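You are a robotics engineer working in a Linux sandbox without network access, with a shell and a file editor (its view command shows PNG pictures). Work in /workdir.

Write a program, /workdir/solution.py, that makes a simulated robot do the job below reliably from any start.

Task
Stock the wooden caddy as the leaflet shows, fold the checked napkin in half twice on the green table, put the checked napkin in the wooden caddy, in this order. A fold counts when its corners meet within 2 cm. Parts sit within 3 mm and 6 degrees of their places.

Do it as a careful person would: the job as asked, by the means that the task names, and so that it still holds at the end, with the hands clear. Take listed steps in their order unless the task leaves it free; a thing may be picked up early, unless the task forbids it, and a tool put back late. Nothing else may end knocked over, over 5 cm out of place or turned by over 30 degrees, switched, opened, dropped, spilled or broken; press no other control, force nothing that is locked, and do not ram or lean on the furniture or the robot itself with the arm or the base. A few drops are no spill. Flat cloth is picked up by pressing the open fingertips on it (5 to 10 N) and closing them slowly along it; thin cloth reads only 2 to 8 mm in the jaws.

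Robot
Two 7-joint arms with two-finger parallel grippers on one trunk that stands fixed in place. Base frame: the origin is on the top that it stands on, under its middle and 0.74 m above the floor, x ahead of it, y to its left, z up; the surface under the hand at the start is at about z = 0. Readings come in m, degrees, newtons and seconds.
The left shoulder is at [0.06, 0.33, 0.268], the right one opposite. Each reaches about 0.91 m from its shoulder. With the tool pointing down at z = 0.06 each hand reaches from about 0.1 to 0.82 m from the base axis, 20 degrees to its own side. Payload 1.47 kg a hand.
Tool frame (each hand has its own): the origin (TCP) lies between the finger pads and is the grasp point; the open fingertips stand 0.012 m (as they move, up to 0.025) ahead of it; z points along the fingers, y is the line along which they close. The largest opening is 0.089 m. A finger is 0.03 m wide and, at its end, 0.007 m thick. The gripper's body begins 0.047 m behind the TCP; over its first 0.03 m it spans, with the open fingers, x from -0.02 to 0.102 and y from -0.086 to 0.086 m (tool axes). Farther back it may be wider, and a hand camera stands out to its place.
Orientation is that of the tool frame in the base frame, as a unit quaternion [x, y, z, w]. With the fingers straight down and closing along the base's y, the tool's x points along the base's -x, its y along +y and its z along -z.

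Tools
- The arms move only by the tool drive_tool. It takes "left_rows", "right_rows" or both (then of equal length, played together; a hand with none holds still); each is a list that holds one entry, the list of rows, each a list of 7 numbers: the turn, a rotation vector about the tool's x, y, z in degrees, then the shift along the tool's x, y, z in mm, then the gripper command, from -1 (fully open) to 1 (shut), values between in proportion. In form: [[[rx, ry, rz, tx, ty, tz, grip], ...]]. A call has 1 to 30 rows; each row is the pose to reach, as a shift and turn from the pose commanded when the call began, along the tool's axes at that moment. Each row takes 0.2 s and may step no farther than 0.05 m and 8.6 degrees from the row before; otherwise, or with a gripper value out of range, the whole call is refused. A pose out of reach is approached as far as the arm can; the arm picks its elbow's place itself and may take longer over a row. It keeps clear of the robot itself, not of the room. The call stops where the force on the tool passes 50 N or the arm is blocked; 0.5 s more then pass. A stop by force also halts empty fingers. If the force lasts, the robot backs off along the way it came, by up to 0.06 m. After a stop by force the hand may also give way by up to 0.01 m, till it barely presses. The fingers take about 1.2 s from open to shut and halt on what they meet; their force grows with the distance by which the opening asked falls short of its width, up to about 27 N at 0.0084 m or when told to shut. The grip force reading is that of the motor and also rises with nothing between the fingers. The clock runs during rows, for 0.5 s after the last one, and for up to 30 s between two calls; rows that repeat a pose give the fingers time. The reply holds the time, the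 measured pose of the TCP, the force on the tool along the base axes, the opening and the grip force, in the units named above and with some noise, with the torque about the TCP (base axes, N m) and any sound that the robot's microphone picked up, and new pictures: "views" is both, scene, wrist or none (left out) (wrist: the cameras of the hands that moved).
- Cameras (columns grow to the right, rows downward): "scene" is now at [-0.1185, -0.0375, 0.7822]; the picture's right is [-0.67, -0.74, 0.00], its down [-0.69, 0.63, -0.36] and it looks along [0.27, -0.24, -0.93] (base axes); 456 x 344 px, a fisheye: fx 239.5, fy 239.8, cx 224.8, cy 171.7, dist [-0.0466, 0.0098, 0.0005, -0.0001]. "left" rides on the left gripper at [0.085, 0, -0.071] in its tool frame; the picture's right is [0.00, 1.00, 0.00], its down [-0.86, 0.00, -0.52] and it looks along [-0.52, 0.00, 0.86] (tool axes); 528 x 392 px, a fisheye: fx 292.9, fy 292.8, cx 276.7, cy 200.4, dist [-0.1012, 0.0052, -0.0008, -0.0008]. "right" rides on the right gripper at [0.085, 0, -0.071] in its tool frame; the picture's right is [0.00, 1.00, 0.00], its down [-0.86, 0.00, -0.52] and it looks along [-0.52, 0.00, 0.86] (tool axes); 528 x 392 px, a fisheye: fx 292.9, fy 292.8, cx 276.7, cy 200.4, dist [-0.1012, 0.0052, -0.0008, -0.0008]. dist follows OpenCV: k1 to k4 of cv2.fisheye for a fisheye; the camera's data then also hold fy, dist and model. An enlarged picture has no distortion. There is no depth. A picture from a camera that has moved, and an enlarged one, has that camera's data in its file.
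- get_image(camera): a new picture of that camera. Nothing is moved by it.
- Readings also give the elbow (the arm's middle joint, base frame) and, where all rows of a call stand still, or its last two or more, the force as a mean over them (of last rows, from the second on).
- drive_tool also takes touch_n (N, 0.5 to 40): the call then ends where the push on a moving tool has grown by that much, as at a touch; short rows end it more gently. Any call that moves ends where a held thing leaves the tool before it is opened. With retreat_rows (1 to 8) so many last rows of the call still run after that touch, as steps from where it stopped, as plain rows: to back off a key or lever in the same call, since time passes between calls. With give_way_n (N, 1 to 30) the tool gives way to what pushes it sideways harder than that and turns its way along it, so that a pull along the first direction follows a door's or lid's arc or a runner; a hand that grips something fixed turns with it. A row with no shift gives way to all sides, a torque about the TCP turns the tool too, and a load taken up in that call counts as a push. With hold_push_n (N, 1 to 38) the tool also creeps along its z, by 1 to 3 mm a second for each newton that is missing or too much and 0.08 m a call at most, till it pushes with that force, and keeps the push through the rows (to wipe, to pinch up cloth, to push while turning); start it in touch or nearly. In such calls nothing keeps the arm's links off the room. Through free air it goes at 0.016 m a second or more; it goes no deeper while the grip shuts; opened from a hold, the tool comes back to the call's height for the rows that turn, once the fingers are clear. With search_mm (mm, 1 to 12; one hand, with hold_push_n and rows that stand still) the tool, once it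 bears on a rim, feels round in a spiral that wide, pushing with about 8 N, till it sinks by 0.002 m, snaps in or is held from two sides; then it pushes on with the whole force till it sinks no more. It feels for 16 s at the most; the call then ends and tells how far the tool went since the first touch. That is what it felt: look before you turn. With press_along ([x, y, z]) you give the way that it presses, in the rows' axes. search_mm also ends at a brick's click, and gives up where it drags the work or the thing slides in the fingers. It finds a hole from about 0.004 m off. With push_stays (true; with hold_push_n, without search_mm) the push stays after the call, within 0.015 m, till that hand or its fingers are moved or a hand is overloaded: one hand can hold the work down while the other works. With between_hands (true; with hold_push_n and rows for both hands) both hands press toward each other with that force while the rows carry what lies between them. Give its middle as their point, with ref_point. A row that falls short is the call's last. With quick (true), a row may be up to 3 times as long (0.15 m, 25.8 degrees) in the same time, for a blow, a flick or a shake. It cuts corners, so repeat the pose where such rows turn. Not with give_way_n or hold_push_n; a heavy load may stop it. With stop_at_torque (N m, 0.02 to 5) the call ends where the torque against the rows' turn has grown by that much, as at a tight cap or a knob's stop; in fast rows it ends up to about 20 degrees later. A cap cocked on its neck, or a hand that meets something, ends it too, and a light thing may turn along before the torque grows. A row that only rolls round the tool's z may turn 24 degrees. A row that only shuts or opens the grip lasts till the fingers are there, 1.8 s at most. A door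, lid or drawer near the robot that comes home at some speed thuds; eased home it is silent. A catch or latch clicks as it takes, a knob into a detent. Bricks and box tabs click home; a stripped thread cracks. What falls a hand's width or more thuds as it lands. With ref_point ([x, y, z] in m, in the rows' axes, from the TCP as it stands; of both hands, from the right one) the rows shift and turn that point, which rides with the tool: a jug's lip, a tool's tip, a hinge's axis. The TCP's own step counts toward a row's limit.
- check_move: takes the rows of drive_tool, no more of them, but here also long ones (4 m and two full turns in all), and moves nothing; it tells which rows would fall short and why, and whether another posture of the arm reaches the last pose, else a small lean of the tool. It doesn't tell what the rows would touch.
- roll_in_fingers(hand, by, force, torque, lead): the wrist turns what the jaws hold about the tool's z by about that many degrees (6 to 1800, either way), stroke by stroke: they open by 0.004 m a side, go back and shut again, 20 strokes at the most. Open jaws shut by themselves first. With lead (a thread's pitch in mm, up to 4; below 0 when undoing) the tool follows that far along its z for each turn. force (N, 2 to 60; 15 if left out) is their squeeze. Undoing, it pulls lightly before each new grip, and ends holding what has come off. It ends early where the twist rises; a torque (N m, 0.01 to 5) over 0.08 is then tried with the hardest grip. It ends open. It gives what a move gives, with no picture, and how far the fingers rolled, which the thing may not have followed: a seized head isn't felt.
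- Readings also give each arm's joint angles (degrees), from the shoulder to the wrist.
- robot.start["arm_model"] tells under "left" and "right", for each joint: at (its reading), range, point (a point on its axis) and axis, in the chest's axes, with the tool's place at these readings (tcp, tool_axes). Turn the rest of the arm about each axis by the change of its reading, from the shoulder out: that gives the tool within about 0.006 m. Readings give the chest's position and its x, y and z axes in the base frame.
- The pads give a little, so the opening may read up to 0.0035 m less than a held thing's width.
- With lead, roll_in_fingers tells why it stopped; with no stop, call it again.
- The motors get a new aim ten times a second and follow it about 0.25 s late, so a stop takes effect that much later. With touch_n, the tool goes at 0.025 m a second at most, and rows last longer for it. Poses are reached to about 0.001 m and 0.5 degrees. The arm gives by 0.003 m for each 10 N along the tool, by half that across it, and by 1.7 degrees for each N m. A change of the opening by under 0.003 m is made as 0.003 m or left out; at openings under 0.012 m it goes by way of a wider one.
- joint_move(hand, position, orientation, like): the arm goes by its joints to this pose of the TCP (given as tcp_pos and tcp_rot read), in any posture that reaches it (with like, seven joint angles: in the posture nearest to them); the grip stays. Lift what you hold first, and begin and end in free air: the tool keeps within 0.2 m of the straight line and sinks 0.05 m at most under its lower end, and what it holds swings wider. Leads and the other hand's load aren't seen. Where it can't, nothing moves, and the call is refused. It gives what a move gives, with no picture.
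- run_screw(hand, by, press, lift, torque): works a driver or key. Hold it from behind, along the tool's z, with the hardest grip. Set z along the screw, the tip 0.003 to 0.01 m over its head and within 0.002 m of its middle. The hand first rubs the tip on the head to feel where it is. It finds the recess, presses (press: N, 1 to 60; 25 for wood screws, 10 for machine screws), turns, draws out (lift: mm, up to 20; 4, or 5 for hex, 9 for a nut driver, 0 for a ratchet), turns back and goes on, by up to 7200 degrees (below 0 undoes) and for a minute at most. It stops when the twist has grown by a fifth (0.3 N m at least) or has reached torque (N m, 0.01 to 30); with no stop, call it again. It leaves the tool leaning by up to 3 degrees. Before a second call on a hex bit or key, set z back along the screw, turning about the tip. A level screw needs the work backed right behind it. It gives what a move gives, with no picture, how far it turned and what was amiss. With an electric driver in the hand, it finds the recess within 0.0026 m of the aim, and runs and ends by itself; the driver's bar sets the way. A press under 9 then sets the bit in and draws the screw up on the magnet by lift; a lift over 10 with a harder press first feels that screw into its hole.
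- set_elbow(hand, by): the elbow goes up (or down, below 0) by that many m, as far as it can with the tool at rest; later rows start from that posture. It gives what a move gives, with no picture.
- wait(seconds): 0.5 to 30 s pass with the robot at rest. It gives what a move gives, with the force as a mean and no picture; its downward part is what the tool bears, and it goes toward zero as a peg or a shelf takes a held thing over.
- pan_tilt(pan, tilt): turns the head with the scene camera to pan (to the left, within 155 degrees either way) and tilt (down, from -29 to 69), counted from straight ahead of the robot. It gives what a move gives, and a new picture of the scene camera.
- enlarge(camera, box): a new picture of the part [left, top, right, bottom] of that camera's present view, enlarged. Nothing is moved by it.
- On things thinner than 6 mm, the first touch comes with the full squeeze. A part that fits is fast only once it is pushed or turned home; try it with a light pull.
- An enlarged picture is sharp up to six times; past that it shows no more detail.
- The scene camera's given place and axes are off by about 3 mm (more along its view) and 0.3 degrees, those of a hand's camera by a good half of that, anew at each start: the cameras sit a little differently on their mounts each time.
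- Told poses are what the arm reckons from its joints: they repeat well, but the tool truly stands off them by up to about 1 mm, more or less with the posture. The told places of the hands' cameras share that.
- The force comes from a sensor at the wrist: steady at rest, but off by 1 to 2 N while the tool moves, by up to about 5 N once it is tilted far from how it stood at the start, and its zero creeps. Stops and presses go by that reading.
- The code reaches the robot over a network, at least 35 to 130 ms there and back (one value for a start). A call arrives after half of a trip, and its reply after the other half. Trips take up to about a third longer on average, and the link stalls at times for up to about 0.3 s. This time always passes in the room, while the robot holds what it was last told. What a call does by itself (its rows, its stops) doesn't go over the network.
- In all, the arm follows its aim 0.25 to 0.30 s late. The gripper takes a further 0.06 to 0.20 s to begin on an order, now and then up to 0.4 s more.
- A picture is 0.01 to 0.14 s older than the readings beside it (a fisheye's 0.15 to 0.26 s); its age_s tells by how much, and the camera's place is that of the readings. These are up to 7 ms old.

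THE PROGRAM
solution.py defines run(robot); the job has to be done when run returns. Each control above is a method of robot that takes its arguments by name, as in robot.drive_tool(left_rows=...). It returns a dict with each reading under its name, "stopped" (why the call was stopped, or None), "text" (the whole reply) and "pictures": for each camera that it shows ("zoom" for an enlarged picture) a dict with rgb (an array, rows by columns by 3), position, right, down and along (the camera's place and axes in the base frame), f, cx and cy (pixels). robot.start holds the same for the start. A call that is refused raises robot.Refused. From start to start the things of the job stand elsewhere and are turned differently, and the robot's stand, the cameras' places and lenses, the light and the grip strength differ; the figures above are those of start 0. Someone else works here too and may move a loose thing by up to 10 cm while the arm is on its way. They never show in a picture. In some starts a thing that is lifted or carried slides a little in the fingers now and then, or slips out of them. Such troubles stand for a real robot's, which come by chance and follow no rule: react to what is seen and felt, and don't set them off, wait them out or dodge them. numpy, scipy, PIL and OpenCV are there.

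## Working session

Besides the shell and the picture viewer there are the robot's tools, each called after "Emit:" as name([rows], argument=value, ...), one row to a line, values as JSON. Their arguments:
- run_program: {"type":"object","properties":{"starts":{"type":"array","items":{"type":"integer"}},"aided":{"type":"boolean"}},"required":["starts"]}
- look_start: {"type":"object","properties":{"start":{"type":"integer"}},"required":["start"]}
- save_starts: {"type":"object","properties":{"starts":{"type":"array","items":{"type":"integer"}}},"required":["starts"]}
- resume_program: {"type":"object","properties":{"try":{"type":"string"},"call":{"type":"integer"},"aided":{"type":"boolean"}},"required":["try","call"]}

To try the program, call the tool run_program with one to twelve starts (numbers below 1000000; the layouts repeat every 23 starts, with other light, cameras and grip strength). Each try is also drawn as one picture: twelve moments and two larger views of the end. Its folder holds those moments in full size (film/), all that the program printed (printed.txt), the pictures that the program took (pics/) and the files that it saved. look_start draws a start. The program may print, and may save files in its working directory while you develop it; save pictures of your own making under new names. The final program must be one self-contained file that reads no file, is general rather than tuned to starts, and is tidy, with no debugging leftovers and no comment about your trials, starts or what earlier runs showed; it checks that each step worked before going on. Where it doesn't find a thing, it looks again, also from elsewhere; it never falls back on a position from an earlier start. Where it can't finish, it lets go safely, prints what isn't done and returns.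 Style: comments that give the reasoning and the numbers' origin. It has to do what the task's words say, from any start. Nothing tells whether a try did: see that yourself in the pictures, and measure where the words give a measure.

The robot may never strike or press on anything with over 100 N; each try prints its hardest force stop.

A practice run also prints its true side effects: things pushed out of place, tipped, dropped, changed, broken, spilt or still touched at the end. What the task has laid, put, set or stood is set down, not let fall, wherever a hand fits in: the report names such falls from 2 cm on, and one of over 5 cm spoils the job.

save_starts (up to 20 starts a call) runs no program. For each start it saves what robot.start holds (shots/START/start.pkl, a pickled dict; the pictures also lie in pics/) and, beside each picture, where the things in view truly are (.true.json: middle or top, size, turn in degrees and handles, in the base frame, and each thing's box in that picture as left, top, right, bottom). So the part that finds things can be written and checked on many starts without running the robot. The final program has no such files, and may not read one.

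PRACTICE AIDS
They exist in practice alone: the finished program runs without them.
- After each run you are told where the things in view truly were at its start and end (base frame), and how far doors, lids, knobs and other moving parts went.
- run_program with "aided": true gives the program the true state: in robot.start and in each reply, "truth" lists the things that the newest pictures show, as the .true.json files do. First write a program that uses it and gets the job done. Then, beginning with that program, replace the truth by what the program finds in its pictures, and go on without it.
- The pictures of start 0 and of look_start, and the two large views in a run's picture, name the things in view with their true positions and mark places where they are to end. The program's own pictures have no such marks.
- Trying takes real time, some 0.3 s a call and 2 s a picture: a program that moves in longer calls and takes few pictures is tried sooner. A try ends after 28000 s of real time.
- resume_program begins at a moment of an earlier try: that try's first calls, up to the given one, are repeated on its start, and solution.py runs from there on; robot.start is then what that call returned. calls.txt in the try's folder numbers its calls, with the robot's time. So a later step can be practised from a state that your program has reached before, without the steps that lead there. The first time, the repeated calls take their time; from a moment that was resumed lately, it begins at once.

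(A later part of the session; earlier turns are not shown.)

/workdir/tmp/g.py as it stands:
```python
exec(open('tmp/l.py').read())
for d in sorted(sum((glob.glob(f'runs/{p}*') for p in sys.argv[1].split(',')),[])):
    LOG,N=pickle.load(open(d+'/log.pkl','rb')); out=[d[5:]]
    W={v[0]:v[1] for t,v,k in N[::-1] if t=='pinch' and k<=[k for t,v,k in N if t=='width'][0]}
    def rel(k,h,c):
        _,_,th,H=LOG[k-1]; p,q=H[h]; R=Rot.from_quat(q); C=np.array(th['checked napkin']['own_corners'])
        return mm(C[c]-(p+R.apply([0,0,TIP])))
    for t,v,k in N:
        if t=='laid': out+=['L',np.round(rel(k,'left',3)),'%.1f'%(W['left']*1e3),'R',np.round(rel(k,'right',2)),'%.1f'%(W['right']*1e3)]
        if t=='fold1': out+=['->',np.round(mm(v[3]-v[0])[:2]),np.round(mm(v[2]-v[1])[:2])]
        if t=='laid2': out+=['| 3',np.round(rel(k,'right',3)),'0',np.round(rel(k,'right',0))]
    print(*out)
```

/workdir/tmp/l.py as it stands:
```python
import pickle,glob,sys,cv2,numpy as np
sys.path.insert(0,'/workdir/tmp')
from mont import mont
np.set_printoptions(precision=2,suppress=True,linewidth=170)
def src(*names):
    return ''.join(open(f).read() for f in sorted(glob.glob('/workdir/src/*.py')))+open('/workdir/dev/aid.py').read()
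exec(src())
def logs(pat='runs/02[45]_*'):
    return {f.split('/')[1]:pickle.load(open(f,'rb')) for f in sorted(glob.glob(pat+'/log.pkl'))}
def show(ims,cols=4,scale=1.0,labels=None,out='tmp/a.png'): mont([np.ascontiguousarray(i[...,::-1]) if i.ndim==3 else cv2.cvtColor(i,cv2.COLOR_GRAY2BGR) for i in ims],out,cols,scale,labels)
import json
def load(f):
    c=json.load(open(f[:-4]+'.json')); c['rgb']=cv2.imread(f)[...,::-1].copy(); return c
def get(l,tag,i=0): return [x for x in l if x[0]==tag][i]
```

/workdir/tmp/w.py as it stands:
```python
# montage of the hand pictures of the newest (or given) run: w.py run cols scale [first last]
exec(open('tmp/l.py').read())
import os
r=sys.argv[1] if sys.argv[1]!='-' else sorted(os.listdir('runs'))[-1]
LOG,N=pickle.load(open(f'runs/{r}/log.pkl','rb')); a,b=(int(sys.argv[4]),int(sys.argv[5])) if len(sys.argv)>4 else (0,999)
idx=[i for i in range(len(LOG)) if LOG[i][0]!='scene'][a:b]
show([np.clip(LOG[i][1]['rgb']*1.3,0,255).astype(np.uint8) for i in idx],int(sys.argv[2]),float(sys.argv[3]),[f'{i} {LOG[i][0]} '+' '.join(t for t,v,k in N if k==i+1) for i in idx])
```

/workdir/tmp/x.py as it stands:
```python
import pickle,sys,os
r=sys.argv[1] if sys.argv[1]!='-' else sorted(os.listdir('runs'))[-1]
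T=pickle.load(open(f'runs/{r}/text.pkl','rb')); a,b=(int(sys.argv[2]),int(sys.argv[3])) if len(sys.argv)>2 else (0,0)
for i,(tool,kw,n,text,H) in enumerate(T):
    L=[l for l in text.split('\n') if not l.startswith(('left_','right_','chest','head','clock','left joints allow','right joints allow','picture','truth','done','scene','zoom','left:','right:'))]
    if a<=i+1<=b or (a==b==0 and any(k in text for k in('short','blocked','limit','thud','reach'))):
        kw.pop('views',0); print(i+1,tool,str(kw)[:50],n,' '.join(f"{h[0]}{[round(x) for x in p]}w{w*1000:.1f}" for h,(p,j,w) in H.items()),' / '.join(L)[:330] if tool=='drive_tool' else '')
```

Emit:
run_program(starts=[71,72,73,74,75,76,77,78,79,80], aided=true)

```text
start 71: the program ran to its end; ended at 192 s after 118 calls; force stops 0; side effects: none; picture: runs/072_start71/film.png
truly, at the start (base frame, m): white shaker middle [0.717, -0.297, 0.048], turned 135.0 degrees; black shaker middle [0.674, -0.419, 0.048], turned 135.0 degrees; red sauce bottle middle [0.552, -0.462, 0.055], turned 135.0 degrees; green sauce bottle middle [0.729, -0.364, 0.055], turned 135.0 degrees; orange sauce bottle middle [0.607, -0.407, 0.055], turned 135.0 degrees; ranch bottle middle [0.662, -0.352, 0.055], turned 135.0 degrees; lime juice bottle middle [0.619, -0.474, 0.055], turned 135.0 degrees; checked napkin middle [0.194, 0.027, 0.014], its own corners [[0.247, 0.031, 0.001], [0.231, -0.055, 0.004], [0.12, -0.092, 0.001], [0.168, 0.155, 0.001]], 35% lying open; green table top [0.214, -0.26, 0.0], turned 135.0 degrees; wooden caddy top [0.508, -0.227, 0.006], turned 135.0 degrees; table caddy leaflet middle [0.264, -0.628, 0.133], turned 122.0 degrees; wooden caddy middle [0.486, -0.249, 0.015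], turned 135.0 degrees; bottle board middle [0.654, -0.399, 0.004], turned 135.0 degrees
truly, at the end (base frame, m): white shaker middle [0.717, -0.297, 0.048], turned 135.0 degrees; black shaker middle [0.674, -0.419, 0.048], turned 135.0 degrees; red sauce bottle middle [0.552, -0.462, 0.055], turned 135.0 degrees; green sauce bottle middle [0.729, -0.364, 0.055], turned 135.0 degrees; orange sauce bottle middle [0.607, -0.407, 0.055], turned 135.0 degrees; ranch bottle middle [0.662, -0.352, 0.055], turned 135.0 degrees; lime juice bottle middle [0.619, -0.474, 0.055], turned 135.0 degrees; checked napkin middle [0.502, -0.221, 0.01], its own corners [[0.395, -0.209, 0.008], [0.392, -0.213, 0.008], [0.388, -0.216, 0.007], [0.397, -0.21, 0.009]], 25% lying open; green table top [0.214, -0.26, 0.0], turned 135.0 degrees; wooden caddy top [0.508, -0.227, 0.006], turned 135.0 degrees; wooden caddy middle [0.486, -0.249, 0.015], turned 135.0 degrees; bottle board middle [0.654, -0.399, 0.004], turned 135.0 degrees; soup bowl middle [0.368, 0.679, 0.194], turned -135.0 degrees
{'inset': 0.016} cr(0.32 0.77) cr(0.21 0.41) cl(0.21 0.66) lw2.4[-2:1.3] rw2.4[3:1.3] D284 f(0:2,-1 0.37 1,-7) f(1:1,1 0.26 1,2) 
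 fold1@65 -1,4 -4,5 | t(0:2,-3 0.57 g-2,8) t(1:1,-2 0.68 g-2,4) P(351,168 0.93) el( 0.13 3,-0) er(0:2,-2 0.14 4,-1) lw3.6[6,14,10,-3:1.0] rw4.3[-48,4,14,7:2.7] over 0.00 
 pinched2 1,1,1 -4,1,0 J-157 | 
 hung 0,1,2 -16,2,0 J-151 | el( 0.27 -1,-13) er(1:3,-0 0.19 -2,4) t(1:-1,1 0.37 g4,-1) 
 laid2 0,1,1 -4,-8,-1 J-161 | 
 fold2@98 -4,-8 -0,6 1,6 M15 | t(0:2,0 0.42 g-0,-6) P(172,175 0.92) rw12.7[7:2.5] 
 pinched@111 -4,-8 3,7 3,6 M16 | P(165,177 0.91) 
 tray@118 1,-5 -1,6 1,5 M11 | elb-318@57 real 460

start 72: the program ran to its end; ended at 185 s after 118 calls; force stops 0; side effects: none; picture: runs/072_start72/film.png
truly, at the start (base frame, m): white shaker middle [0.717, -0.297, 0.048], turned 135.0 degrees; black shaker middle [0.674, -0.419, 0.048], turned 135.0 degrees; red sauce bottle middle [0.552, -0.462, 0.055], turned 135.0 degrees; green sauce bottle middle [0.729, -0.364, 0.055], turned 135.0 degrees; orange sauce bottle middle [0.607, -0.407, 0.055], turned 135.0 degrees; ranch bottle middle [0.662, -0.352, 0.055], turned 135.0 degrees; lime juice bottle middle [0.619, -0.474, 0.055], turned 135.0 degrees; checked napkin middle [0.194, 0.027, 0.014], its own corners [[0.247, 0.031, 0.001], [0.231, -0.055, 0.004], [0.12, -0.092, 0.001], [0.168, 0.155, 0.001]], 35% lying open; green table top [0.214, -0.26, 0.0], turned 135.0 degrees; wooden caddy top [0.508, -0.227, 0.006], turned 135.0 degrees; table caddy leaflet middle [0.335, -0.607, 0.133], turned 139.0 degrees; wooden caddy middle [0.486, -0.249, 0.015], turned 135.0 degrees; bottle board middle [0.654, -0.399, 0.004], turned 135.0 degrees
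truly, at the end (base frame, m): white shaker middle [0.717, -0.297, 0.048], turned 135.0 degrees; black shaker middle [0.674, -0.419, 0.048], turned 135.0 degrees; red sauce bottle middle [0.552, -0.462, 0.055], turned 135.0 degrees; green sauce bottle middle [0.729, -0.364, 0.055], turned 135.0 degrees; orange sauce bottle middle [0.607, -0.407, 0.055], turned 135.0 degrees; ranch bottle middle [0.662, -0.352, 0.055], turned 135.0 degrees; lime juice bottle middle [0.619, -0.474, 0.055], turned 135.0 degrees; checked napkin middle [0.504, -0.223, 0.01], its own corners [[0.398, -0.228, 0.008], [0.397, -0.221, 0.008], [0.39, -0.224, 0.007], [0.396, -0.227, 0.008]], 25% lying open; green table top [0.214, -0.26, 0.0], turned 135.0 degrees; wooden caddy top [0.508, -0.227, 0.006], turned 135.0 degrees; wooden caddy middle [0.486, -0.249, 0.015], turned 135.0 degrees; bottle board middle [0.654, -0.399, 0.004], turned 135.0 degrees; table caddy leaflet middle [0.335, -0.607, 0.133], turned 139.0 degrees; soup bowl middle [0.368, 0.679, 0.194], turned -135.0 degrees
{'inset': 0.025} cr(0.41 0.83) cr(0.19 0.48) cl(0.22 0.65) lw1.9[14,-2:0.9] rw2.2[26,-12,-9:0.9] D286 f(0:1,3 0.35 6,-2) f(1:1,1 0.24 6,-3) 
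 fold1@68 1,6 -3,4 | t(0:3,0 0.66 g-3,7) t(1:2,-1 0.72 g-3,3) P(349,168 0.93) el( 0.12 6,-1) er(0:3,-3 0.19 2,-3) lw3.7[0:1.7] rw4.4[-2:1.7] over 0.00 
 pinched2 1,1,2 -3,1,0 J-156 | 
 hung 0,0,3 -12,-6,3 J-148 | el( 0.23 3,-22) er(1:5,1 0.27 1,3) t(1:-0,0 0.33 g5,1) 
 laid2 0,0,3 -8,-13,-1 J-160 | 
 fold2@98 -8,-13 1,-6 -2,-5 M15 | t(3:3,0 0.41 g0,8) P(172,176 0.92) rw4.8[12:2.5] 
 pinched@111 -9,-13 0,-6 -2,-5 M16 | P(166,172 0.91) 
 tray@118 3,-7 -4,-5 -6,-4 M9 | elb-330@60 real 440

start 73: the program ran to its end; ended at 188 s after 118 calls; force stops 0; side effects: none; picture: runs/072_start73/film.png
truly, at the start (base frame, m): white shaker middle [0.717, -0.297, 0.048], turned 135.0 degrees; black shaker middle [0.674, -0.419, 0.048], turned 135.0 degrees; red sauce bottle middle [0.552, -0.462, 0.055], turned 135.0 degrees; green sauce bottle middle [0.729, -0.364, 0.055], turned 135.0 degrees; orange sauce bottle middle [0.607, -0.407, 0.055], turned 135.0 degrees; ranch bottle middle [0.662, -0.352, 0.055], turned 135.0 degrees; lime juice bottle middle [0.619, -0.474, 0.055], turned 135.0 degrees; checked napkin middle [0.194, 0.027, 0.014], its own corners [[0.247, 0.031, 0.001], [0.231, -0.055, 0.004], [0.12, -0.092, 0.001], [0.168, 0.155, 0.001]], 35% lying open; green table top [0.214, -0.26, 0.0], turned 135.0 degrees; wooden caddy top [0.508, -0.227, 0.006], turned 135.0 degrees; wooden caddy middle [0.486, -0.249, 0.015], turned 135.0 degrees; table caddy leaflet middle [0.186, -0.633, 0.133], turned 132.0 degrees; bottle board middle [0.654, -0.399, 0.004], turned 135.0 degrees
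truly, at the end (base frame, m): white shaker middle [0.717, -0.297, 0.048], turned 135.0 degrees; black shaker middle [0.674, -0.419, 0.048], turned 135.0 degrees; red sauce bottle middle [0.552, -0.462, 0.055], turned 135.0 degrees; green sauce bottle middle [0.729, -0.364, 0.055], turned 135.0 degrees; orange sauce bottle middle [0.607, -0.407, 0.055], turned 135.0 degrees; ranch bottle middle [0.662, -0.352, 0.055], turned 135.0 degrees; lime juice bottle middle [0.619, -0.474, 0.055], turned 135.0 degrees; checked napkin middle [0.505, -0.225, 0.012], its own corners [[0.394, -0.231, 0.008], [0.396, -0.221, 0.008], [0.387, -0.23, 0.007], [0.406, -0.227, 0.01]], 24% lying open; green table top [0.214, -0.26, 0.0], turned 135.0 degrees; wooden caddy top [0.508, -0.227, 0.006], turned 135.0 degrees; wooden caddy middle [0.486, -0.249, 0.015], turned 135.0 degrees; bottle board middle [0.654, -0.399, 0.004], turned 135.0 degrees; soup bowl middle [0.368, 0.679, 0.194], turned -135.0 degrees
{'inset': 0.025} cr(0.32 0.72) cr(0.22 0.37) cl(0.22 0.62) lw2.4[10,3:1.0] rw2.1[6:1.3] D285 f(0:2,-1 0.36 5,-4) f(1:0,1 0.25 4,1) 
 fold1@66 -1,4 -4,4 | t(0:2,-1 0.56 g-3,6) t(1:0,-3 0.78 g-3,4) P(348,167 0.92) el( 0.15 3,0) er(0:2,-3 0.17 3,-1) lw3.8[7,23,-1:1.0] rw4.6[-15,-1,3:2.1] over 0.00 
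 pinched2 0,-1,2 -4,1,0 J-157 | 
 hung 1,-2,1 -4,-8,3 J-151 | el( 0.20 3,-21) er(1:3,-0 0.34 1,5) t(1:-1,-1 0.41 g4,0) 
 laid2 1,-1,2 -8,-15,1 J-161 | 
 fold2@98 -8,-16 -1,-6 -1,-7 M18 | t(3:5,-2 0.72 g-1,7) P(170,177 0.88) rw4.9[-7:2.5] 
 pinched@111 -10,-16 -3,6 -2,-6 M23 | P(168,168 0.91) 
 tray@118 0,-13 -11,3 -6,-8 M19 | elb-324@58 real 454

start 74: the program ran to its end; ended at 197 s after 118 calls; force stops 0; side effects: none; picture: runs/072_start74/film.png
truly, at the start (base frame, m): white shaker middle [0.717, -0.297, 0.048], turned 135.0 degrees; black shaker middle [0.674, -0.419, 0.048], turned 135.0 degrees; red sauce bottle middle [0.552, -0.462, 0.055], turned 135.0 degrees; green sauce bottle middle [0.729, -0.364, 0.055], turned 135.0 degrees; orange sauce bottle middle [0.607, -0.407, 0.055], turned 135.0 degrees; ranch bottle middle [0.662, -0.352, 0.055], turned 135.0 degrees; lime juice bottle middle [0.619, -0.474, 0.055], turned 135.0 degrees; checked napkin middle [0.194, 0.027, 0.014], its own corners [[0.247, 0.031, 0.001], [0.231, -0.055, 0.004], [0.12, -0.092, 0.001], [0.168, 0.155, 0.001]], 35% lying open; green table top [0.214, -0.26, 0.0], turned 135.0 degrees; wooden caddy top [0.508, -0.227, 0.006], turned 135.0 degrees; table caddy leaflet middle [0.249, -0.62, 0.133], turned 119.0 degrees; wooden caddy middle [0.486, -0.249, 0.015], turned 135.0 degrees
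truly, at the end (base frame, m): white shaker middle [0.717, -0.297, 0.048], turned 135.0 degrees; black shaker middle [0.674, -0.419, 0.048], turned 135.0 degrees; red sauce bottle middle [0.552, -0.462, 0.055], turned 135.0 degrees; green sauce bottle middle [0.729, -0.364, 0.055], turned 135.0 degrees; orange sauce bottle middle [0.607, -0.407, 0.055], turned 135.0 degrees; ranch bottle middle [0.662, -0.352, 0.055], turned 135.0 degrees; lime juice bottle middle [0.619, -0.474, 0.055], turned 135.0 degrees; checked napkin middle [0.504, -0.223, 0.012], its own corners [[0.397, -0.223, 0.008], [0.399, -0.219, 0.008], [0.387, -0.227, 0.007], [0.396, -0.223, 0.009]], 24% lying open; green table top [0.214, -0.26, 0.0], turned 135.0 degrees; wooden caddy top [0.508, -0.227, 0.006], turned 135.0 degrees; wooden caddy middle [0.486, -0.249, 0.015], turned 135.0 degrees; bottle board middle [0.654, -0.399, 0.004], turned 135.0 degrees; soup bowl middle [0.368, 0.679, 0.194], turned -135.0 degrees
{'inset': 0.025} cr(0.30 0.77) cr(0.21 0.40) cl(0.20 0.58) lw2.2[14,1:0.9] rw2.2[6:1.3] D285 f(0:3,-0 0.34 8,-6) f(1:-2,2 0.25 4,-0) 
 fold1@66 -2,2 -4,2 | t(0:1,0 0.41 g-0,4) t(1:-1,-2 0.71 g-3,5) P(346,167 0.93) el( 0.11 7,0) er(0:1,-2 0.14 4,-2) lw4.1[31,-11,0:1.1] rw4.8[7,-6,-4:1.7] over 0.00 
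 pinched2 1,-1,3 -5,5,0 J-158 | 
 hung 1,-2,2 -11,-8,3 J-150 | el( 0.23 1,-21) er(1:3,-0 0.31 2,4) t(1:-2,-1 0.37 g5,0) 
 laid2 1,-1,3 -8,-18,2 J-161 | 
 fold2@98 -10,-18 -2,-8 -1,-6 M21 | t(0:1,-1 0.35 g1,7) P(171,177 0.91) rw4.8[-9:2.5] 
 pinched@111 -10,-18 -1,-7 1,-6 M21 | P(165,174 0.91) 
 tray@118 3,-14 -1,-5 -1,-4 M14 | elb-322@58 real 498

start 75: the program ran to its end; ended at 207 s after 125 calls; force stops 0; side effects: none; picture: runs/072_start75/film.png
truly, at the start (base frame, m): white shaker middle [0.717, -0.297, 0.048], turned 135.0 degrees; black shaker middle [0.674, -0.419, 0.048], turned 135.0 degrees; red sauce bottle middle [0.552, -0.462, 0.055], turned 135.0 degrees; green sauce bottle middle [0.729, -0.364, 0.055], turned 135.0 degrees; orange sauce bottle middle [0.607, -0.407, 0.055], turned 135.0 degrees; ranch bottle middle [0.662, -0.352, 0.055], turned 135.0 degrees; lime juice bottle middle [0.619, -0.474, 0.055], turned 135.0 degrees; checked napkin middle [0.194, 0.027, 0.014], its own corners [[0.247, 0.031, 0.001], [0.231, -0.055, 0.004], [0.12, -0.092, 0.001], [0.168, 0.155, 0.001]], 35% lying open; green table top [0.214, -0.26, 0.0], turned 135.0 degrees; wooden caddy top [0.508, -0.227, 0.006], turned 135.0 degrees; table caddy leaflet middle [0.313, -0.635, 0.133], turned 128.0 degrees; wooden caddy middle [0.486, -0.249, 0.015], turned 135.0 degrees
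truly, at the end (base frame, m): white shaker middle [0.717, -0.297, 0.048], turned 135.0 degrees; black shaker middle [0.674, -0.419, 0.048], turned 135.0 degrees; red sauce bottle middle [0.552, -0.462, 0.055], turned 135.0 degrees; green sauce bottle middle [0.729, -0.364, 0.055], turned 135.0 degrees; orange sauce bottle middle [0.607, -0.407, 0.055], turned 135.0 degrees; ranch bottle middle [0.662, -0.352, 0.055], turned 135.0 degrees; lime juice bottle middle [0.619, -0.474, 0.055], turned 135.0 degrees; checked napkin middle [0.497, -0.224, 0.011], its own corners [[0.388, -0.225, 0.008], [0.389, -0.222, 0.008], [0.381, -0.225, 0.007], [0.391, -0.225, 0.01]], 24% lying open; green table top [0.214, -0.26, 0.0], turned 135.0 degrees; wooden caddy top [0.508, -0.227, 0.006], turned 135.0 degrees; wooden caddy middle [0.486, -0.249, 0.015], turned 135.0 degrees; bottle board middle [0.654, -0.399, 0.004], turned 135.0 degrees; soup bowl middle [0.368, 0.679, 0.194], turned -135.0 degrees; table caddy leaflet middle [0.313, -0.635, 0.133], turned 128.0 degrees
{'inset': 0.016} cr(0.33 0.81) cr(0.18 0.38) cl(0.22 0.68) lw2.5[28,-3:0.5] rw2.5[5:1.3] D288 f(0:4,3 0.39 4,-3) f(1:1,-0 0.26 2,0) 
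 fold1@74 -2,2 -5,-2 | t(0:2,-0 0.46 g-2,7) t(2:3,-2 0.55 g0,7) P(345,168 0.93) el( 0.14 4,-2) er(0:2,-3 0.13 3,-3) lw3.6[15,-1:1.2] rw4.3[-9,-8:1.7] over 0.00 
 pinched2 1,1,2 -4,-4,0 J-156 | 
 hung 1,0,2 -8,6,0 J-150 | el( 0.27 -2,-12) er(1:4,-4 0.25 2,6) t(1:1,0 0.35 g4,-4) 
 laid2 0,0,2 -4,-11,-1 J-161 | 
 fold2@105 -4,-11 -1,-1 -1,-1 M12 | t(3:4,-3 0.52 g1,-0) P(171,176 0.92) rw14.4[2:2.5] 
 pinched@118 -5,-12 -1,-1 -1,-2 M13 | P(162,174 0.89) 
 tray@125 4,-8 -4,-1 -1,-3 M10 | elb-316@66 real 495

start 76: the program ran to its end; ended at 191 s after 121 calls; force stops 0; side effects: none; picture: runs/072_start76/film.png
truly, at the start (base frame, m): white shaker middle [0.717, -0.297, 0.048], turned 135.0 degrees; black shaker middle [0.674, -0.419, 0.048], turned 135.0 degrees; red sauce bottle middle [0.552, -0.462, 0.055], turned 135.0 degrees; green sauce bottle middle [0.729, -0.364, 0.055], turned 135.0 degrees; orange sauce bottle middle [0.607, -0.407, 0.055], turned 135.0 degrees; ranch bottle middle [0.662, -0.352, 0.055], turned 135.0 degrees; lime juice bottle middle [0.619, -0.474, 0.055], turned 135.0 degrees; checked napkin middle [0.194, 0.027, 0.014], its own corners [[0.247, 0.031, 0.001], [0.231, -0.055, 0.004], [0.12, -0.092, 0.001], [0.168, 0.155, 0.001]], 35% lying open; green table top [0.214, -0.26, 0.0], turned 135.0 degrees; wooden caddy top [0.508, -0.227, 0.006], turned 135.0 degrees; wooden caddy middle [0.486, -0.249, 0.015], turned 135.0 degrees; table caddy leaflet middle [0.298, -0.668, 0.133], turned 149.0 degrees; bottle board middle [0.654, -0.399, 0.004], turned 135.0 degrees
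truly, at the end (base frame, m): white shaker middle [0.717, -0.297, 0.048], turned 135.0 degrees; black shaker middle [0.674, -0.419, 0.048], turned 135.0 degrees; red sauce bottle middle [0.552, -0.462, 0.055], turned 135.0 degrees; green sauce bottle middle [0.729, -0.364, 0.055], turned 135.0 degrees; orange sauce bottle middle [0.607, -0.407, 0.055], turned 135.0 degrees; ranch bottle middle [0.662, -0.352, 0.055], turned 135.0 degrees; lime juice bottle middle [0.619, -0.474, 0.055], turned 135.0 degrees; checked napkin middle [0.504, -0.225, 0.01], its own corners [[0.398, -0.223, 0.009], [0.393, -0.224, 0.008], [0.388, -0.227, 0.007], [0.398, -0.224, 0.01]], 25% lying open; green table top [0.214, -0.26, 0.0], turned 135.0 degrees; wooden caddy top [0.508, -0.227, 0.006], turned 135.0 degrees; wooden caddy middle [0.486, -0.249, 0.015], turned 135.0 degrees; bottle board middle [0.654, -0.399, 0.004], turned 135.0 degrees; soup bowl middle [0.368, 0.679, 0.194], turned -135.0 degrees
{'inset': 0.016} cr(0.33 0.77) cr(0.23 0.44) cl(0.22 0.61) lw2.5[16,0:0.8] rw2.5[9,5:1.0] D287 f(0:4,-1 0.40 10,-7) f(1:-0,3 0.28 7,-3) 
 fold1@67 1,4 3,-6 | t(0:4,-1 0.48 g-4,6) t(1:4,21 0.40 g-5,-19) P(352,168 0.90) el( 0.13 6,-2) er(0:3,-2 0.19 4,-3) lw4.0[20,-2,-2,-22,-0:1.8] rw4.0[-10,-26,17,20,3:1.7] over 0.00 
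 pinched2 1,1,2 1,-6,0 J-156 | 
 hung 0,0,2 -16,4,0 J-149 | el( 0.27 -2,-15) er(1:3,-0 0.24 -2,6) t(1:-1,1 0.40 g4,-2) 
 laid2 0,0,2 -6,-10,-1 J-160 | 
 fold2@101 -6,-10 1,4 1,4 M16 | t(3:4,1 0.50 g-3,-6) P(170,175 0.91) rw5.3[11:2.5] 
 pinched@114 -6,-10 0,4 1,5 M16 | P(164,171 0.93) 
 tray@121 1,-6 -4,4 -3,4 M11 | elb-318@59 real 473

start 77: the program ran to its end; ended at 199 s after 119 calls; force stops 0; side effects: none; picture: runs/072_start77/film.png
truly, at the start (base frame, m): white shaker middle [0.717, -0.297, 0.048], turned 135.0 degrees; black shaker middle [0.674, -0.419, 0.048], turned 135.0 degrees; red sauce bottle middle [0.552, -0.462, 0.055], turned 135.0 degrees; green sauce bottle middle [0.729, -0.364, 0.055], turned 135.0 degrees; orange sauce bottle middle [0.607, -0.407, 0.055], turned 135.0 degrees; ranch bottle middle [0.662, -0.352, 0.055], turned 135.0 degrees; lime juice bottle middle [0.619, -0.474, 0.055], turned 135.0 degrees; checked napkin middle [0.194, 0.027, 0.014], its own corners [[0.247, 0.031, 0.001], [0.231, -0.055, 0.004], [0.12, -0.092, 0.001], [0.168, 0.155, 0.001]], 35% lying open; green table top [0.214, -0.26, 0.0], turned 135.0 degrees; wooden caddy top [0.508, -0.227, 0.006], turned 135.0 degrees; table caddy leaflet middle [0.309, -0.598, 0.133], turned 115.0 degrees; wooden caddy middle [0.486, -0.249, 0.015], turned 135.0 degrees; bottle board middle [0.654, -0.399, 0.004], turned 135.0 degrees
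truly, at the end (base frame, m): white shaker middle [0.717, -0.297, 0.048], turned 135.0 degrees; black shaker middle [0.674, -0.419, 0.048], turned 135.0 degrees; red sauce bottle middle [0.552, -0.462, 0.055], turned 135.0 degrees; green sauce bottle middle [0.729, -0.364, 0.055], turned 135.0 degrees; orange sauce bottle middle [0.607, -0.407, 0.055], turned 135.0 degrees; ranch bottle middle [0.662, -0.352, 0.055], turned 135.0 degrees; lime juice bottle middle [0.619, -0.474, 0.055], turned 135.0 degrees; checked napkin middle [0.504, -0.223, 0.01], its own corners [[0.395, -0.226, 0.008], [0.395, -0.224, 0.008], [0.389, -0.227, 0.007], [0.395, -0.224, 0.009]], 25% lying open; green table top [0.214, -0.26, 0.0], turned 135.0 degrees; wooden caddy top [0.508, -0.227, 0.006], turned 135.0 degrees; wooden caddy middle [0.486, -0.249, 0.015], turned 135.0 degrees; bottle board middle [0.654, -0.399, 0.004], turned 135.0 degrees; table caddy leaflet middle [0.309, -0.598, 0.133], turned 115.0 degrees; soup bowl middle [0.368, 0.679, 0.194], turned -135.0 degrees
{'inset': 0.016} cr(0.33 0.80) cr(0.18 0.39) cl(0.22 0.63) lw2.6[17,5:0.8] rw2.6[-1:1.3] D290 f(0:3,-0 0.39 6,-6) f(1:-1,1 0.28 2,-1) 
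 fold1@66 -1,3 -4,-3 | t(0:3,-1 0.51 g-3,6) t(2:1,-2 0.56 g-1,7) P(344,167 0.94) el( 0.13 6,-1) er(0:-1,-3 0.13 1,-2) lw4.5[20,6,-6,7:1.1] rw4.5[-10,-9,12,2:1.9] over 0.00 
 pinched2 1,-2,1 -4,-3,0 J-156 | 
 hung 1,-1,1 -6,1,-1 J-150 | el( 0.28 -4,-14) er(1:0,-3 0.22 -3,2) t(1:-4,-1 0.37 g4,-2) 
 laid2 0,-1,2 -4,-10,-1 J-160 | 
 fold2@99 -4,-10 0,0 -1,-1 M11 | t(3:0,-1 0.40 g-0,-2) P(170,174 0.94) rw6.4[10:2.5] 
 pinched@112 -4,-10 0,0 -1,-1 M11 | P(167,172 0.92) 
 tray@119 2,-6 0,0 -1,-1 M7 | elb-319@58 real 496

start 78: the program ran to its end; ended at 209 s after 131 calls; force stops 1, the hardest at 50 N; side effects: none; picture: runs/072_start78/film.png
truly, at the start (base frame, m): white shaker middle [0.717, -0.297, 0.048], turned 135.0 degrees; black shaker middle [0.674, -0.419, 0.048], turned 135.0 degrees; red sauce bottle middle [0.552, -0.462, 0.055], turned 135.0 degrees; green sauce bottle middle [0.729, -0.364, 0.055], turned 135.0 degrees; orange sauce bottle middle [0.607, -0.407, 0.055], turned 135.0 degrees; ranch bottle middle [0.662, -0.352, 0.055], turned 135.0 degrees; lime juice bottle middle [0.619, -0.474, 0.055], turned 135.0 degrees; checked napkin middle [0.194, 0.027, 0.014], its own corners [[0.247, 0.031, 0.001], [0.231, -0.055, 0.004], [0.12, -0.092, 0.001], [0.168, 0.155, 0.001]], 35% lying open; green table top [0.214, -0.26, 0.0], turned 135.0 degrees; wooden caddy top [0.508, -0.227, 0.006], turned 135.0 degrees; table caddy leaflet middle [0.329, -0.606, 0.133], turned 120.0 degrees; wooden caddy middle [0.486, -0.249, 0.015], turned 135.0 degrees; bottle board middle [0.654, -0.399, 0.004], turned 135.0 degrees
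truly, at the end (base frame, m): white shaker middle [0.717, -0.297, 0.048], turned 135.0 degrees; black shaker middle [0.674, -0.419, 0.048], turned 135.0 degrees; red sauce bottle middle [0.552, -0.462, 0.055], turned 135.0 degrees; green sauce bottle middle [0.729, -0.364, 0.055], turned 135.0 degrees; orange sauce bottle middle [0.607, -0.407, 0.055], turned 135.0 degrees; ranch bottle middle [0.662, -0.352, 0.055], turned 135.0 degrees; lime juice bottle middle [0.619, -0.474, 0.055], turned 135.0 degrees; checked napkin middle [0.505, -0.22, 0.012], its own corners [[0.398, -0.234, 0.007], [0.399, -0.222, 0.008], [0.393, -0.227, 0.007], [0.4, -0.231, 0.008]], 24% lying open; green table top [0.214, -0.26, 0.0], turned 135.0 degrees; wooden caddy top [0.508, -0.227, 0.006], turned 135.0 degrees; wooden caddy middle [0.486, -0.249, 0.015], turned 135.0 degrees; bottle board middle [0.654, -0.399, 0.004], turned 135.0 degrees; table caddy leaflet middle [0.329, -0.606, 0.133], turned 120.0 degrees; soup bowl middle [0.368, 0.679, 0.194], turned -135.0 degrees
{'inset': 0.025} cr(0.29 0.77) cr(0.15 0.36) cl(0.18 0.59) lw2.1[13,2:0.9] rw2.3[1:1.3] D290 f(0:2,9 0.37 10,9) f(1:-1,1 0.28 8,-2) 
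 fold1@66 -2,5 -5,-4 | t(3:1,0 0.41 g1,5) t(2:1,-2 0.44 g2,7) P(345,169 0.93) el( 0.12 10,4) er(0:-0,-1 0.12 2,-2) STOP stopped in row 6 (left hand): the force on the tool passed its limit a lw3.6[19,7:1.1] rw0.0[-7,-8:1.7] over 1.00 
 pinched2 -1,3,1 -4,-3,0 J-154 | 
 again@89 -1,1 -4,-3 | el( 0.14 9,1) er(0:1,-1 0.09 12,5) lw3.6[27,8:0.9] rw4.0[-15,-3:2.2] over 0.00 
 pinched2 -0,3,5 -5,-4,0 J-154 | 
 hung -0,3,5 -6,-4,2 J-148 | el( 0.26 -2,-12) er(1:0,-1 0.27 1,6) t(1:-3,1 0.37 g4,-2) 
 laid2 1,2,5 -6,-12,-1 J-161 | 
 fold2@111 -7,-13 -6,-9 -4,-10 M15 | t(0:1,-1 0.30 g3,10) P(170,178 0.92) rw5.3[10:2.5] 
 pinched@124 -7,-13 -6,-9 -4,-10 M15 | P(164,174 0.91) 
 tray@131 1,-8 -7,-6 -8,-9 M12 | elb-319@58 real 499

start 79: the program ran to its end; ended at 211 s after 132 calls; force stops 0; side effects: none; picture: runs/072_start79/film.png
truly, at the start (base frame, m): white shaker middle [0.717, -0.297, 0.048], turned 135.0 degrees; black shaker middle [0.674, -0.419, 0.048], turned 135.0 degrees; red sauce bottle middle [0.552, -0.462, 0.055], turned 135.0 degrees; green sauce bottle middle [0.729, -0.364, 0.055], turned 135.0 degrees; orange sauce bottle middle [0.607, -0.407, 0.055], turned 135.0 degrees; ranch bottle middle [0.662, -0.352, 0.055], turned 135.0 degrees; lime juice bottle middle [0.619, -0.474, 0.055], turned 135.0 degrees; checked napkin middle [0.194, 0.027, 0.014], its own corners [[0.247, 0.031, 0.001], [0.231, -0.055, 0.004], [0.12, -0.092, 0.001], [0.168, 0.155, 0.001]], 35% lying open; green table top [0.214, -0.26, 0.0], turned 135.0 degrees; wooden caddy top [0.508, -0.227, 0.006], turned 135.0 degrees; table caddy leaflet middle [0.297, -0.539, 0.133], turned 148.0 degrees; wooden caddy middle [0.486, -0.249, 0.015], turned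 135.0 degrees; bottle board middle [0.654, -0.399, 0.004], turned 135.0 degrees
truly, at the end (base frame, m): white shaker middle [0.717, -0.297, 0.048], turned 135.0 degrees; black shaker middle [0.674, -0.419, 0.048], turned 135.0 degrees; red sauce bottle middle [0.552, -0.462, 0.055], turned 135.0 degrees; green sauce bottle middle [0.729, -0.364, 0.055], turned 135.0 degrees; orange sauce bottle middle [0.607, -0.407, 0.055], turned 135.0 degrees; ranch bottle middle [0.662, -0.352, 0.055], turned 135.0 degrees; lime juice bottle middle [0.619, -0.474, 0.055], turned 135.0 degrees; checked napkin middle [0.503, -0.22, 0.011], its own corners [[0.396, -0.233, 0.007], [0.396, -0.216, 0.008], [0.392, -0.22, 0.007], [0.396, -0.235, 0.008]], 25% lying open; green table top [0.214, -0.26, 0.0], turned 135.0 degrees; wooden caddy top [0.508, -0.227, 0.006], turned 135.0 degrees; wooden caddy middle [0.486, -0.249, 0.015], turned 135.0 degrees; bottle board middle [0.654, -0.399, 0.004], turned 135.0 degrees; table caddy leaflet middle [0.297, -0.539, 0.133], turned 148.0 degrees; soup bowl middle [0.368, 0.679, 0.194], turned -135.0 degrees
{'inset': 0.025} cr(0.50 0.83) cr(0.25 0.44) cl(0.21 0.64) lw2.4[8:1.3] rw2.4[12,-5:0.9] D288 f(0:4,0 0.35 5,-7) f(1:0,2 0.32 2,-2) 
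 fold1@66 0,1 -3,4 | t(0:5,-1 0.50 g-4,8) t(1:1,-1 0.70 g-3,5) P(349,167 0.93) el( 0.12 8,-4) er(0:3,-2 0.18 3,-3) lw4.3[15,1:1.3] rw2.4[-10,2:2.0] over 0.76 
 pinched2 -39,-9,26 -4,1,0 J-156 | 
 again@89 -8,-6 -4,1 | el( 0.14 1,1) er(0:1,-1 0.16 7,9) lw3.6[22,13,-4:0.7] rw2.9[3,-10,2:2.0] over 0.00 
 pinched2 1,-5,3 -3,1,0 J-156 | 
 hung 0,-6,2 -18,2,1 J-150 | el( 0.30 -8,1) er(1:3,1 0.19 -4,-2) t(1:-0,2 0.37 g3,-1) 
 laid2 0,-6,3 -5,-8,-1 J-159 | 
 fold2@112 -6,-8 -17,-17 -15,-12 M24 | t(1:-4,17 0.43 g3,-17) P(171,182 0.88) rw5.3[5:2.5] 
 pinched@125 -5,-8 -15,-16 -13,-12 M22 | P(164,180 0.89) 
 tray@132 0,-6 -13,-13 -12,-12 M19 | elb-317@58 real 567

start 80: the program ran to its end; ended at 189 s after 118 calls; force stops 0; side effects: none; picture: runs/072_start80/film.png
truly, at the start (base frame, m): white shaker middle [0.717, -0.297, 0.048], turned 135.0 degrees; black shaker middle [0.674, -0.419, 0.048], turned 135.0 degrees; red sauce bottle middle [0.552, -0.462, 0.055], turned 135.0 degrees; green sauce bottle middle [0.729, -0.364, 0.055], turned 135.0 degrees; orange sauce bottle middle [0.607, -0.407, 0.055], turned 135.0 degrees; ranch bottle middle [0.662, -0.352, 0.055], turned 135.0 degrees; lime juice bottle middle [0.619, -0.474, 0.055], turned 135.0 degrees; checked napkin middle [0.194, 0.027, 0.014], its own corners [[0.247, 0.031, 0.001], [0.231, -0.055, 0.004], [0.12, -0.092, 0.001], [0.168, 0.155, 0.001]], 35% lying open; green table top [0.214, -0.26, 0.0], turned 135.0 degrees; wooden caddy top [0.508, -0.227, 0.006], turned 135.0 degrees; table caddy leaflet middle [0.293, -0.552, 0.133], turned 147.0 degrees; wooden caddy middle [0.486, -0.249, 0.015], turned 135.0 degrees; bottle board middle [0.654, -0.399, 0.004], turned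 135.0 degrees
truly, at the end (base frame, m): white shaker middle [0.717, -0.297, 0.048], turned 135.0 degrees; black shaker middle [0.674, -0.419, 0.048], turned 135.0 degrees; red sauce bottle middle [0.552, -0.462, 0.055], turned 135.0 degrees; green sauce bottle middle [0.729, -0.364, 0.055], turned 135.0 degrees; orange sauce bottle middle [0.607, -0.407, 0.055], turned 135.0 degrees; ranch bottle middle [0.662, -0.352, 0.055], turned 135.0 degrees; lime juice bottle middle [0.619, -0.474, 0.055], turned 135.0 degrees; checked napkin middle [0.504, -0.223, 0.013], its own corners [[0.398, -0.23, 0.008], [0.399, -0.216, 0.008], [0.388, -0.221, 0.007], [0.398, -0.228, 0.009]], 24% lying open; green table top [0.214, -0.26, 0.0], turned 135.0 degrees; wooden caddy top [0.508, -0.227, 0.006], turned 135.0 degrees; wooden caddy middle [0.486, -0.249, 0.015], turned 135.0 degrees; bottle board middle [0.654, -0.399, 0.004], turned 135.0 degrees; table caddy leaflet middle [0.293, -0.552, 0.133], turned 147.0 degrees; soup bowl middle [0.368, 0.679, 0.194], turned -135.0 degrees
{'inset': 0.025} cr(0.32 0.77) cr(0.18 0.38) cl(0.18 0.55) lw2.0[21,-0:0.7] rw2.0[23,-9:0.6] D286 f(0:2,3 0.36 6,2) f(1:-2,2 0.26 3,3) 
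 fold1@67 -1,4 -4,-1 | t(0:2,1 0.53 g-2,4) t(2:2,-1 0.53 g-0,5) P(347,168 0.93) el( 0.11 8,0) er(0:0,-2 0.16 2,-1) lw4.0[18,5:1.1] rw4.0[2,4:1.7] over 0.00 
 pinched2 1,-1,2 -3,-1,0 J-158 | 
 hung 1,-1,2 -3,-7,4 J-151 | el( 0.27 1,-26) er(1:2,1 0.30 -2,-5) t(1:-2,0 0.38 g5,0) 
 laid2 1,-1,2 -8,-13,-1 J-161 | 
 fold2@98 -8,-13 -3,-8 -4,-9 M16 | t(3:2,2 0.39 g2,8) P(172,178 0.90) rw11.7[4:2.5] 
 pinched@111 -8,-13 -3,-8 -4,-9 M15 | P(164,176 0.87) 
 tray@118 4,-11 -8,-9 -9,-11 M14 | elb-318@59 real 438
```

```bash
cd /workdir && python3 tmp/x.py 072_start78 76 86; python3 - <<'E'
import pickle
T=pickle.load(open('runs/072_start78/text.pkl','rb'))
for i in range(78,84): print(i+1,[l for l in T[i][3].split('\n') if l.startswith(('left_force','right_force','left_joint','left_wrist','left_elb'))])
E
```

```text
76 drive_tool {} [8, 8] l[-33, 347, 95]w79.6 r[-31, 199, 95]w79.6 
77 get_image {'camera': 'left'} [] l[-33, 347, 95]w79.6 r[-31, 199, 95]w79.6 
78 get_image {'camera': 'right'} [] l[-33, 347, 95]w79.6 r[-31, 199, 95]w79.6 
79 drive_tool {} [5, 5] l[-20, 345, 34]w45.6 r[-26, 211, 34]w45.6 
80 drive_tool {'hold_push_n': 8} [8, 8] l[-20, 344, 24]w46.4 r[-25, 212, 24]w46.0 
81 drive_tool {'hold_push_n': 8} [4, 4] l[-21, 344, 24]w46.4 r[-26, 213, 24]w46.0 
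82 drive_tool {'hold_push_n': 8} [23, 23] l[-28, 346, 26]w21.2 r[-26, 213, 25]w45.6 stops so far: 1, the hardest at 50 N / stopped in row 6 (left hand): the force on the tool passed its limit at 50 N (the readings are from after the stop); the commanded pose is now the measured one
83 drive_tool {} [1, 1] l[-28, 345, 34]w3.6 r[-26, 213, 35]w0.0 stops so far: 1, the hardest at 50 N
84 drive_tool {} [2, 2] l[-28, 346, 54]w3.6 r[-26, 212, 55]w0.0 stops so far: 1, the hardest at 50 N
85 get_image {'camera': 'right'} [] l[-28, 346, 54]w3.6 r[-26, 212, 55]w0.0 
86 get_image {'camera': 'scene'} [] l[-28, 346, 54]w3.6 r[-26, 212, 55]w0.0 
79 ['left_force: [-0.2, -0.5, -0.1]', 'left_wrist_torque: [0.09, -0.03, 0.0]', 'left_joint angles: [12.8, -25.7, 22.2, 179.1, 23.7, 25.5, 55.4]', 'left_elbow: [-0.026, 0.3291, 0.5529]', 'right_force: [0.3, -0.1, 0.2]']
80 ['left_force: [-2.7, 0.5, 7.9]', 'left_wrist_torque: [0.29, 0.07, 0.05]', 'left_joint angles: [12.7, -21.3, 23.2, 179.1, 24.1, 20.7, 56.4]', 'left_elbow: [-0.0041, 0.323, 0.559]', 'right_force: [-1.2, -2.5, 8.9]']
81 ['left_force: [-2.5, 0.7, 7.4]', 'left_wrist_torque: [0.2, 0.02, 0.08]', 'left_joint angles: [12.5, -21.1, 23.2, 178.9, 23.7, 20.9, 56.1]', 'left_elbow: [-0.0041, 0.323, 0.559]', 'right_force: [-1.3, -2.5, 8.8]']
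82 ['left_force: [-0.1, -0.7, 1.8]', 'left_wrist_torque: [-0.01, -0.04, 0.01]', 'left_joint angles: [12.1, -20.4, 23.3, 177.9, 23.3, 20.7, 56.0]', 'left_elbow: [-0.0002, 0.3219, 0.559]', 'right_force: [0.0, 0.2, 1.6]']
83 ['left_force: [-0.3, -0.5, -0.2]', 'left_wrist_torque: [0.05, -0.06, 0.0]', 'left_joint angles: [10.7, -22.7, 23.9, 176.4, 21.4, 26.1, 57.5]', 'left_elbow: [-0.0109, 0.322, 0.5571]', 'right_force: [0.3, 0.0, 0.0]']
84 ['left_force: [-0.1, -0.6, -0.2]', 'left_wrist_torque: [0.07, -0.03, -0.01]', 'left_joint angles: [11.0, -29.8, 23.0, 175.9, 20.8, 33.7, 57.8]', 'left_elbow: [-0.0459, 0.33, 0.546]', 'right_force: [0.4, 0.4, 0.1]']
```

```bash
cd /workdir && python3 - <<'E'
import pickle,glob,numpy as np
s=pickle.load(open(sorted(glob.glob('shots/*/start.pkl'))[0],'rb'))
m=s['arm_model']['left']
for k,v in (m.items() if isinstance(m,dict) else enumerate(m)): print(k,v)
for d in sorted(glob.glob('runs/072*')):
    T=pickle.load(open(d+'/text.pkl','rb'))
    i=[i for i,t in enumerate(T) if t[2]==[23,23]][0]
    print(d,[ (np.round(T[k][4]['left'][0]).tolist(),T[k][4]['left'][1]) for k in (i-1,)], [l for l in T[i][3].split('\n') if 'allow' in l and 'left' in l][:1] if d[-2:]=='78' else '')
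E
```

```text
at [30.16, 10.52, 11.82, 92.89, -2.17, 76.85, -137.72]
range [[-175.0, 175.0], [-116.0, 118.0], [-175.0, 175.0], [-3.0, 181.0], [-175.0, 175.0], [-95.0, 178.0], [-175.0, 175.0]]
point [[0.06, 0.33, 0.0], [0.06, 0.33, 0.0], [0.1062, 0.3031, 0.2881], [0.1445, 0.2685, 0.2787], [0.4063, 0.0344, 0.2761], [0.4063, 0.0344, 0.2761], [0.4625, -0.0167, 0.179]]
axis [[0.0, 0.0, -1.0], [0.5023, 0.8647, 0.0], [-0.1578, 0.0917, -0.9832], [0.6659, 0.7451, -0.0374], [-0.7203, 0.6551, 0.2279], [0.6728, 0.7399, -0.0005], [0.0007, 0.0001, 1.0]]
slides [False, False, False, False, False, False, False]
tcp [0.4624, -0.0168, 0.0292]
tool_axes [[-1.0, 0.0, 0.0007], [0.0, 1.0, -0.0001], [-0.0007, -0.0001, -1.0]]
runs/072_start71 [([-29.0, 330.0, 24.0], [14.2, -20.5, 25.6, 177.9, 25.5, 21.4, 62.0])] 
runs/072_start72 [([-21.0, 322.0, 24.0], [16.6, -23.2, 26.8, 179.8, 28.6, 22.2, 60.6])] 
runs/072_start73 [([-21.0, 326.0, 24.0], [15.2, -23.2, 27.6, 179.6, 28.6, 22.2, 61.5])] 
runs/072_start74 [([-20.0, 325.0, 24.0], [15.1, -23.0, 27.3, 179.5, 28.1, 22.5, 61.5])] 
runs/072_start75 [([-27.0, 331.0, 24.0], [14.7, -21.0, 25.2, 178.4, 25.5, 21.1, 60.9])] 
runs/072_start76 [([-20.0, 328.0, 24.0], [15.1, -23.3, 26.5, 179.9, 28.2, 22.1, 59.7])] 
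runs/072_start77 [([-27.0, 328.0, 24.0], [15.0, -21.2, 26.0, 178.5, 25.8, 21.3, 61.3])] 
runs/072_start78 [([-21.0, 344.0, 24.0], [12.5, -21.1, 23.2, 178.9, 23.7, 20.9, 56.1])] ["left joints allow a turn about the tool's z of: [290.0, -50.0]"]
runs/072_start79 [([-21.0, 332.0, 24.0], [15.3, -22.5, 24.6, 179.5, 26.1, 21.7, 59.8])] 
runs/072_start80 [([-25.0, 340.0, 24.0], [14.1, -20.6, 22.3, 178.5, 23.0, 20.7, 59.1])] 
```

```bash
cd /workdir && python3 tmp/g.py 072 | cut -d'|' -f2- | paste <(ls runs | grep ^072) - ; python3 tmp/w.py 072_start79 5 0.62 13 30
```

```text
072_start71	 3 [ 1. -9.  1.] 0 [  1. -10.   0.]
072_start72	 3 [  0. -20.   2.] 0 [  0. -20.  -1.]
072_start73	 3 [  1. -19.   2.] 0 [ -1. -18.  -0.]
072_start74	 3 [  1. -22.   2.] 0 [ -0. -21.  -1.]
072_start75	 3 [ -0. -11.   2.] 0 [ -0. -11.  -0.]
072_start76	 3 [  1. -12.   2.] 0 [  1. -12.  -0.]
072_start77	 3 [  2. -11.   2.] 0 [ 2. -9. -0.]
072_start78	 3 [  2. -19.   5.] 0 [  1. -22.   0.]
072_start79	 3 [  0. -26.   2.] 0 [  0. -21.  -1.]
072_start80	 3 [  1. -23.   2.] 0 [  0. -23.  -0.]
```

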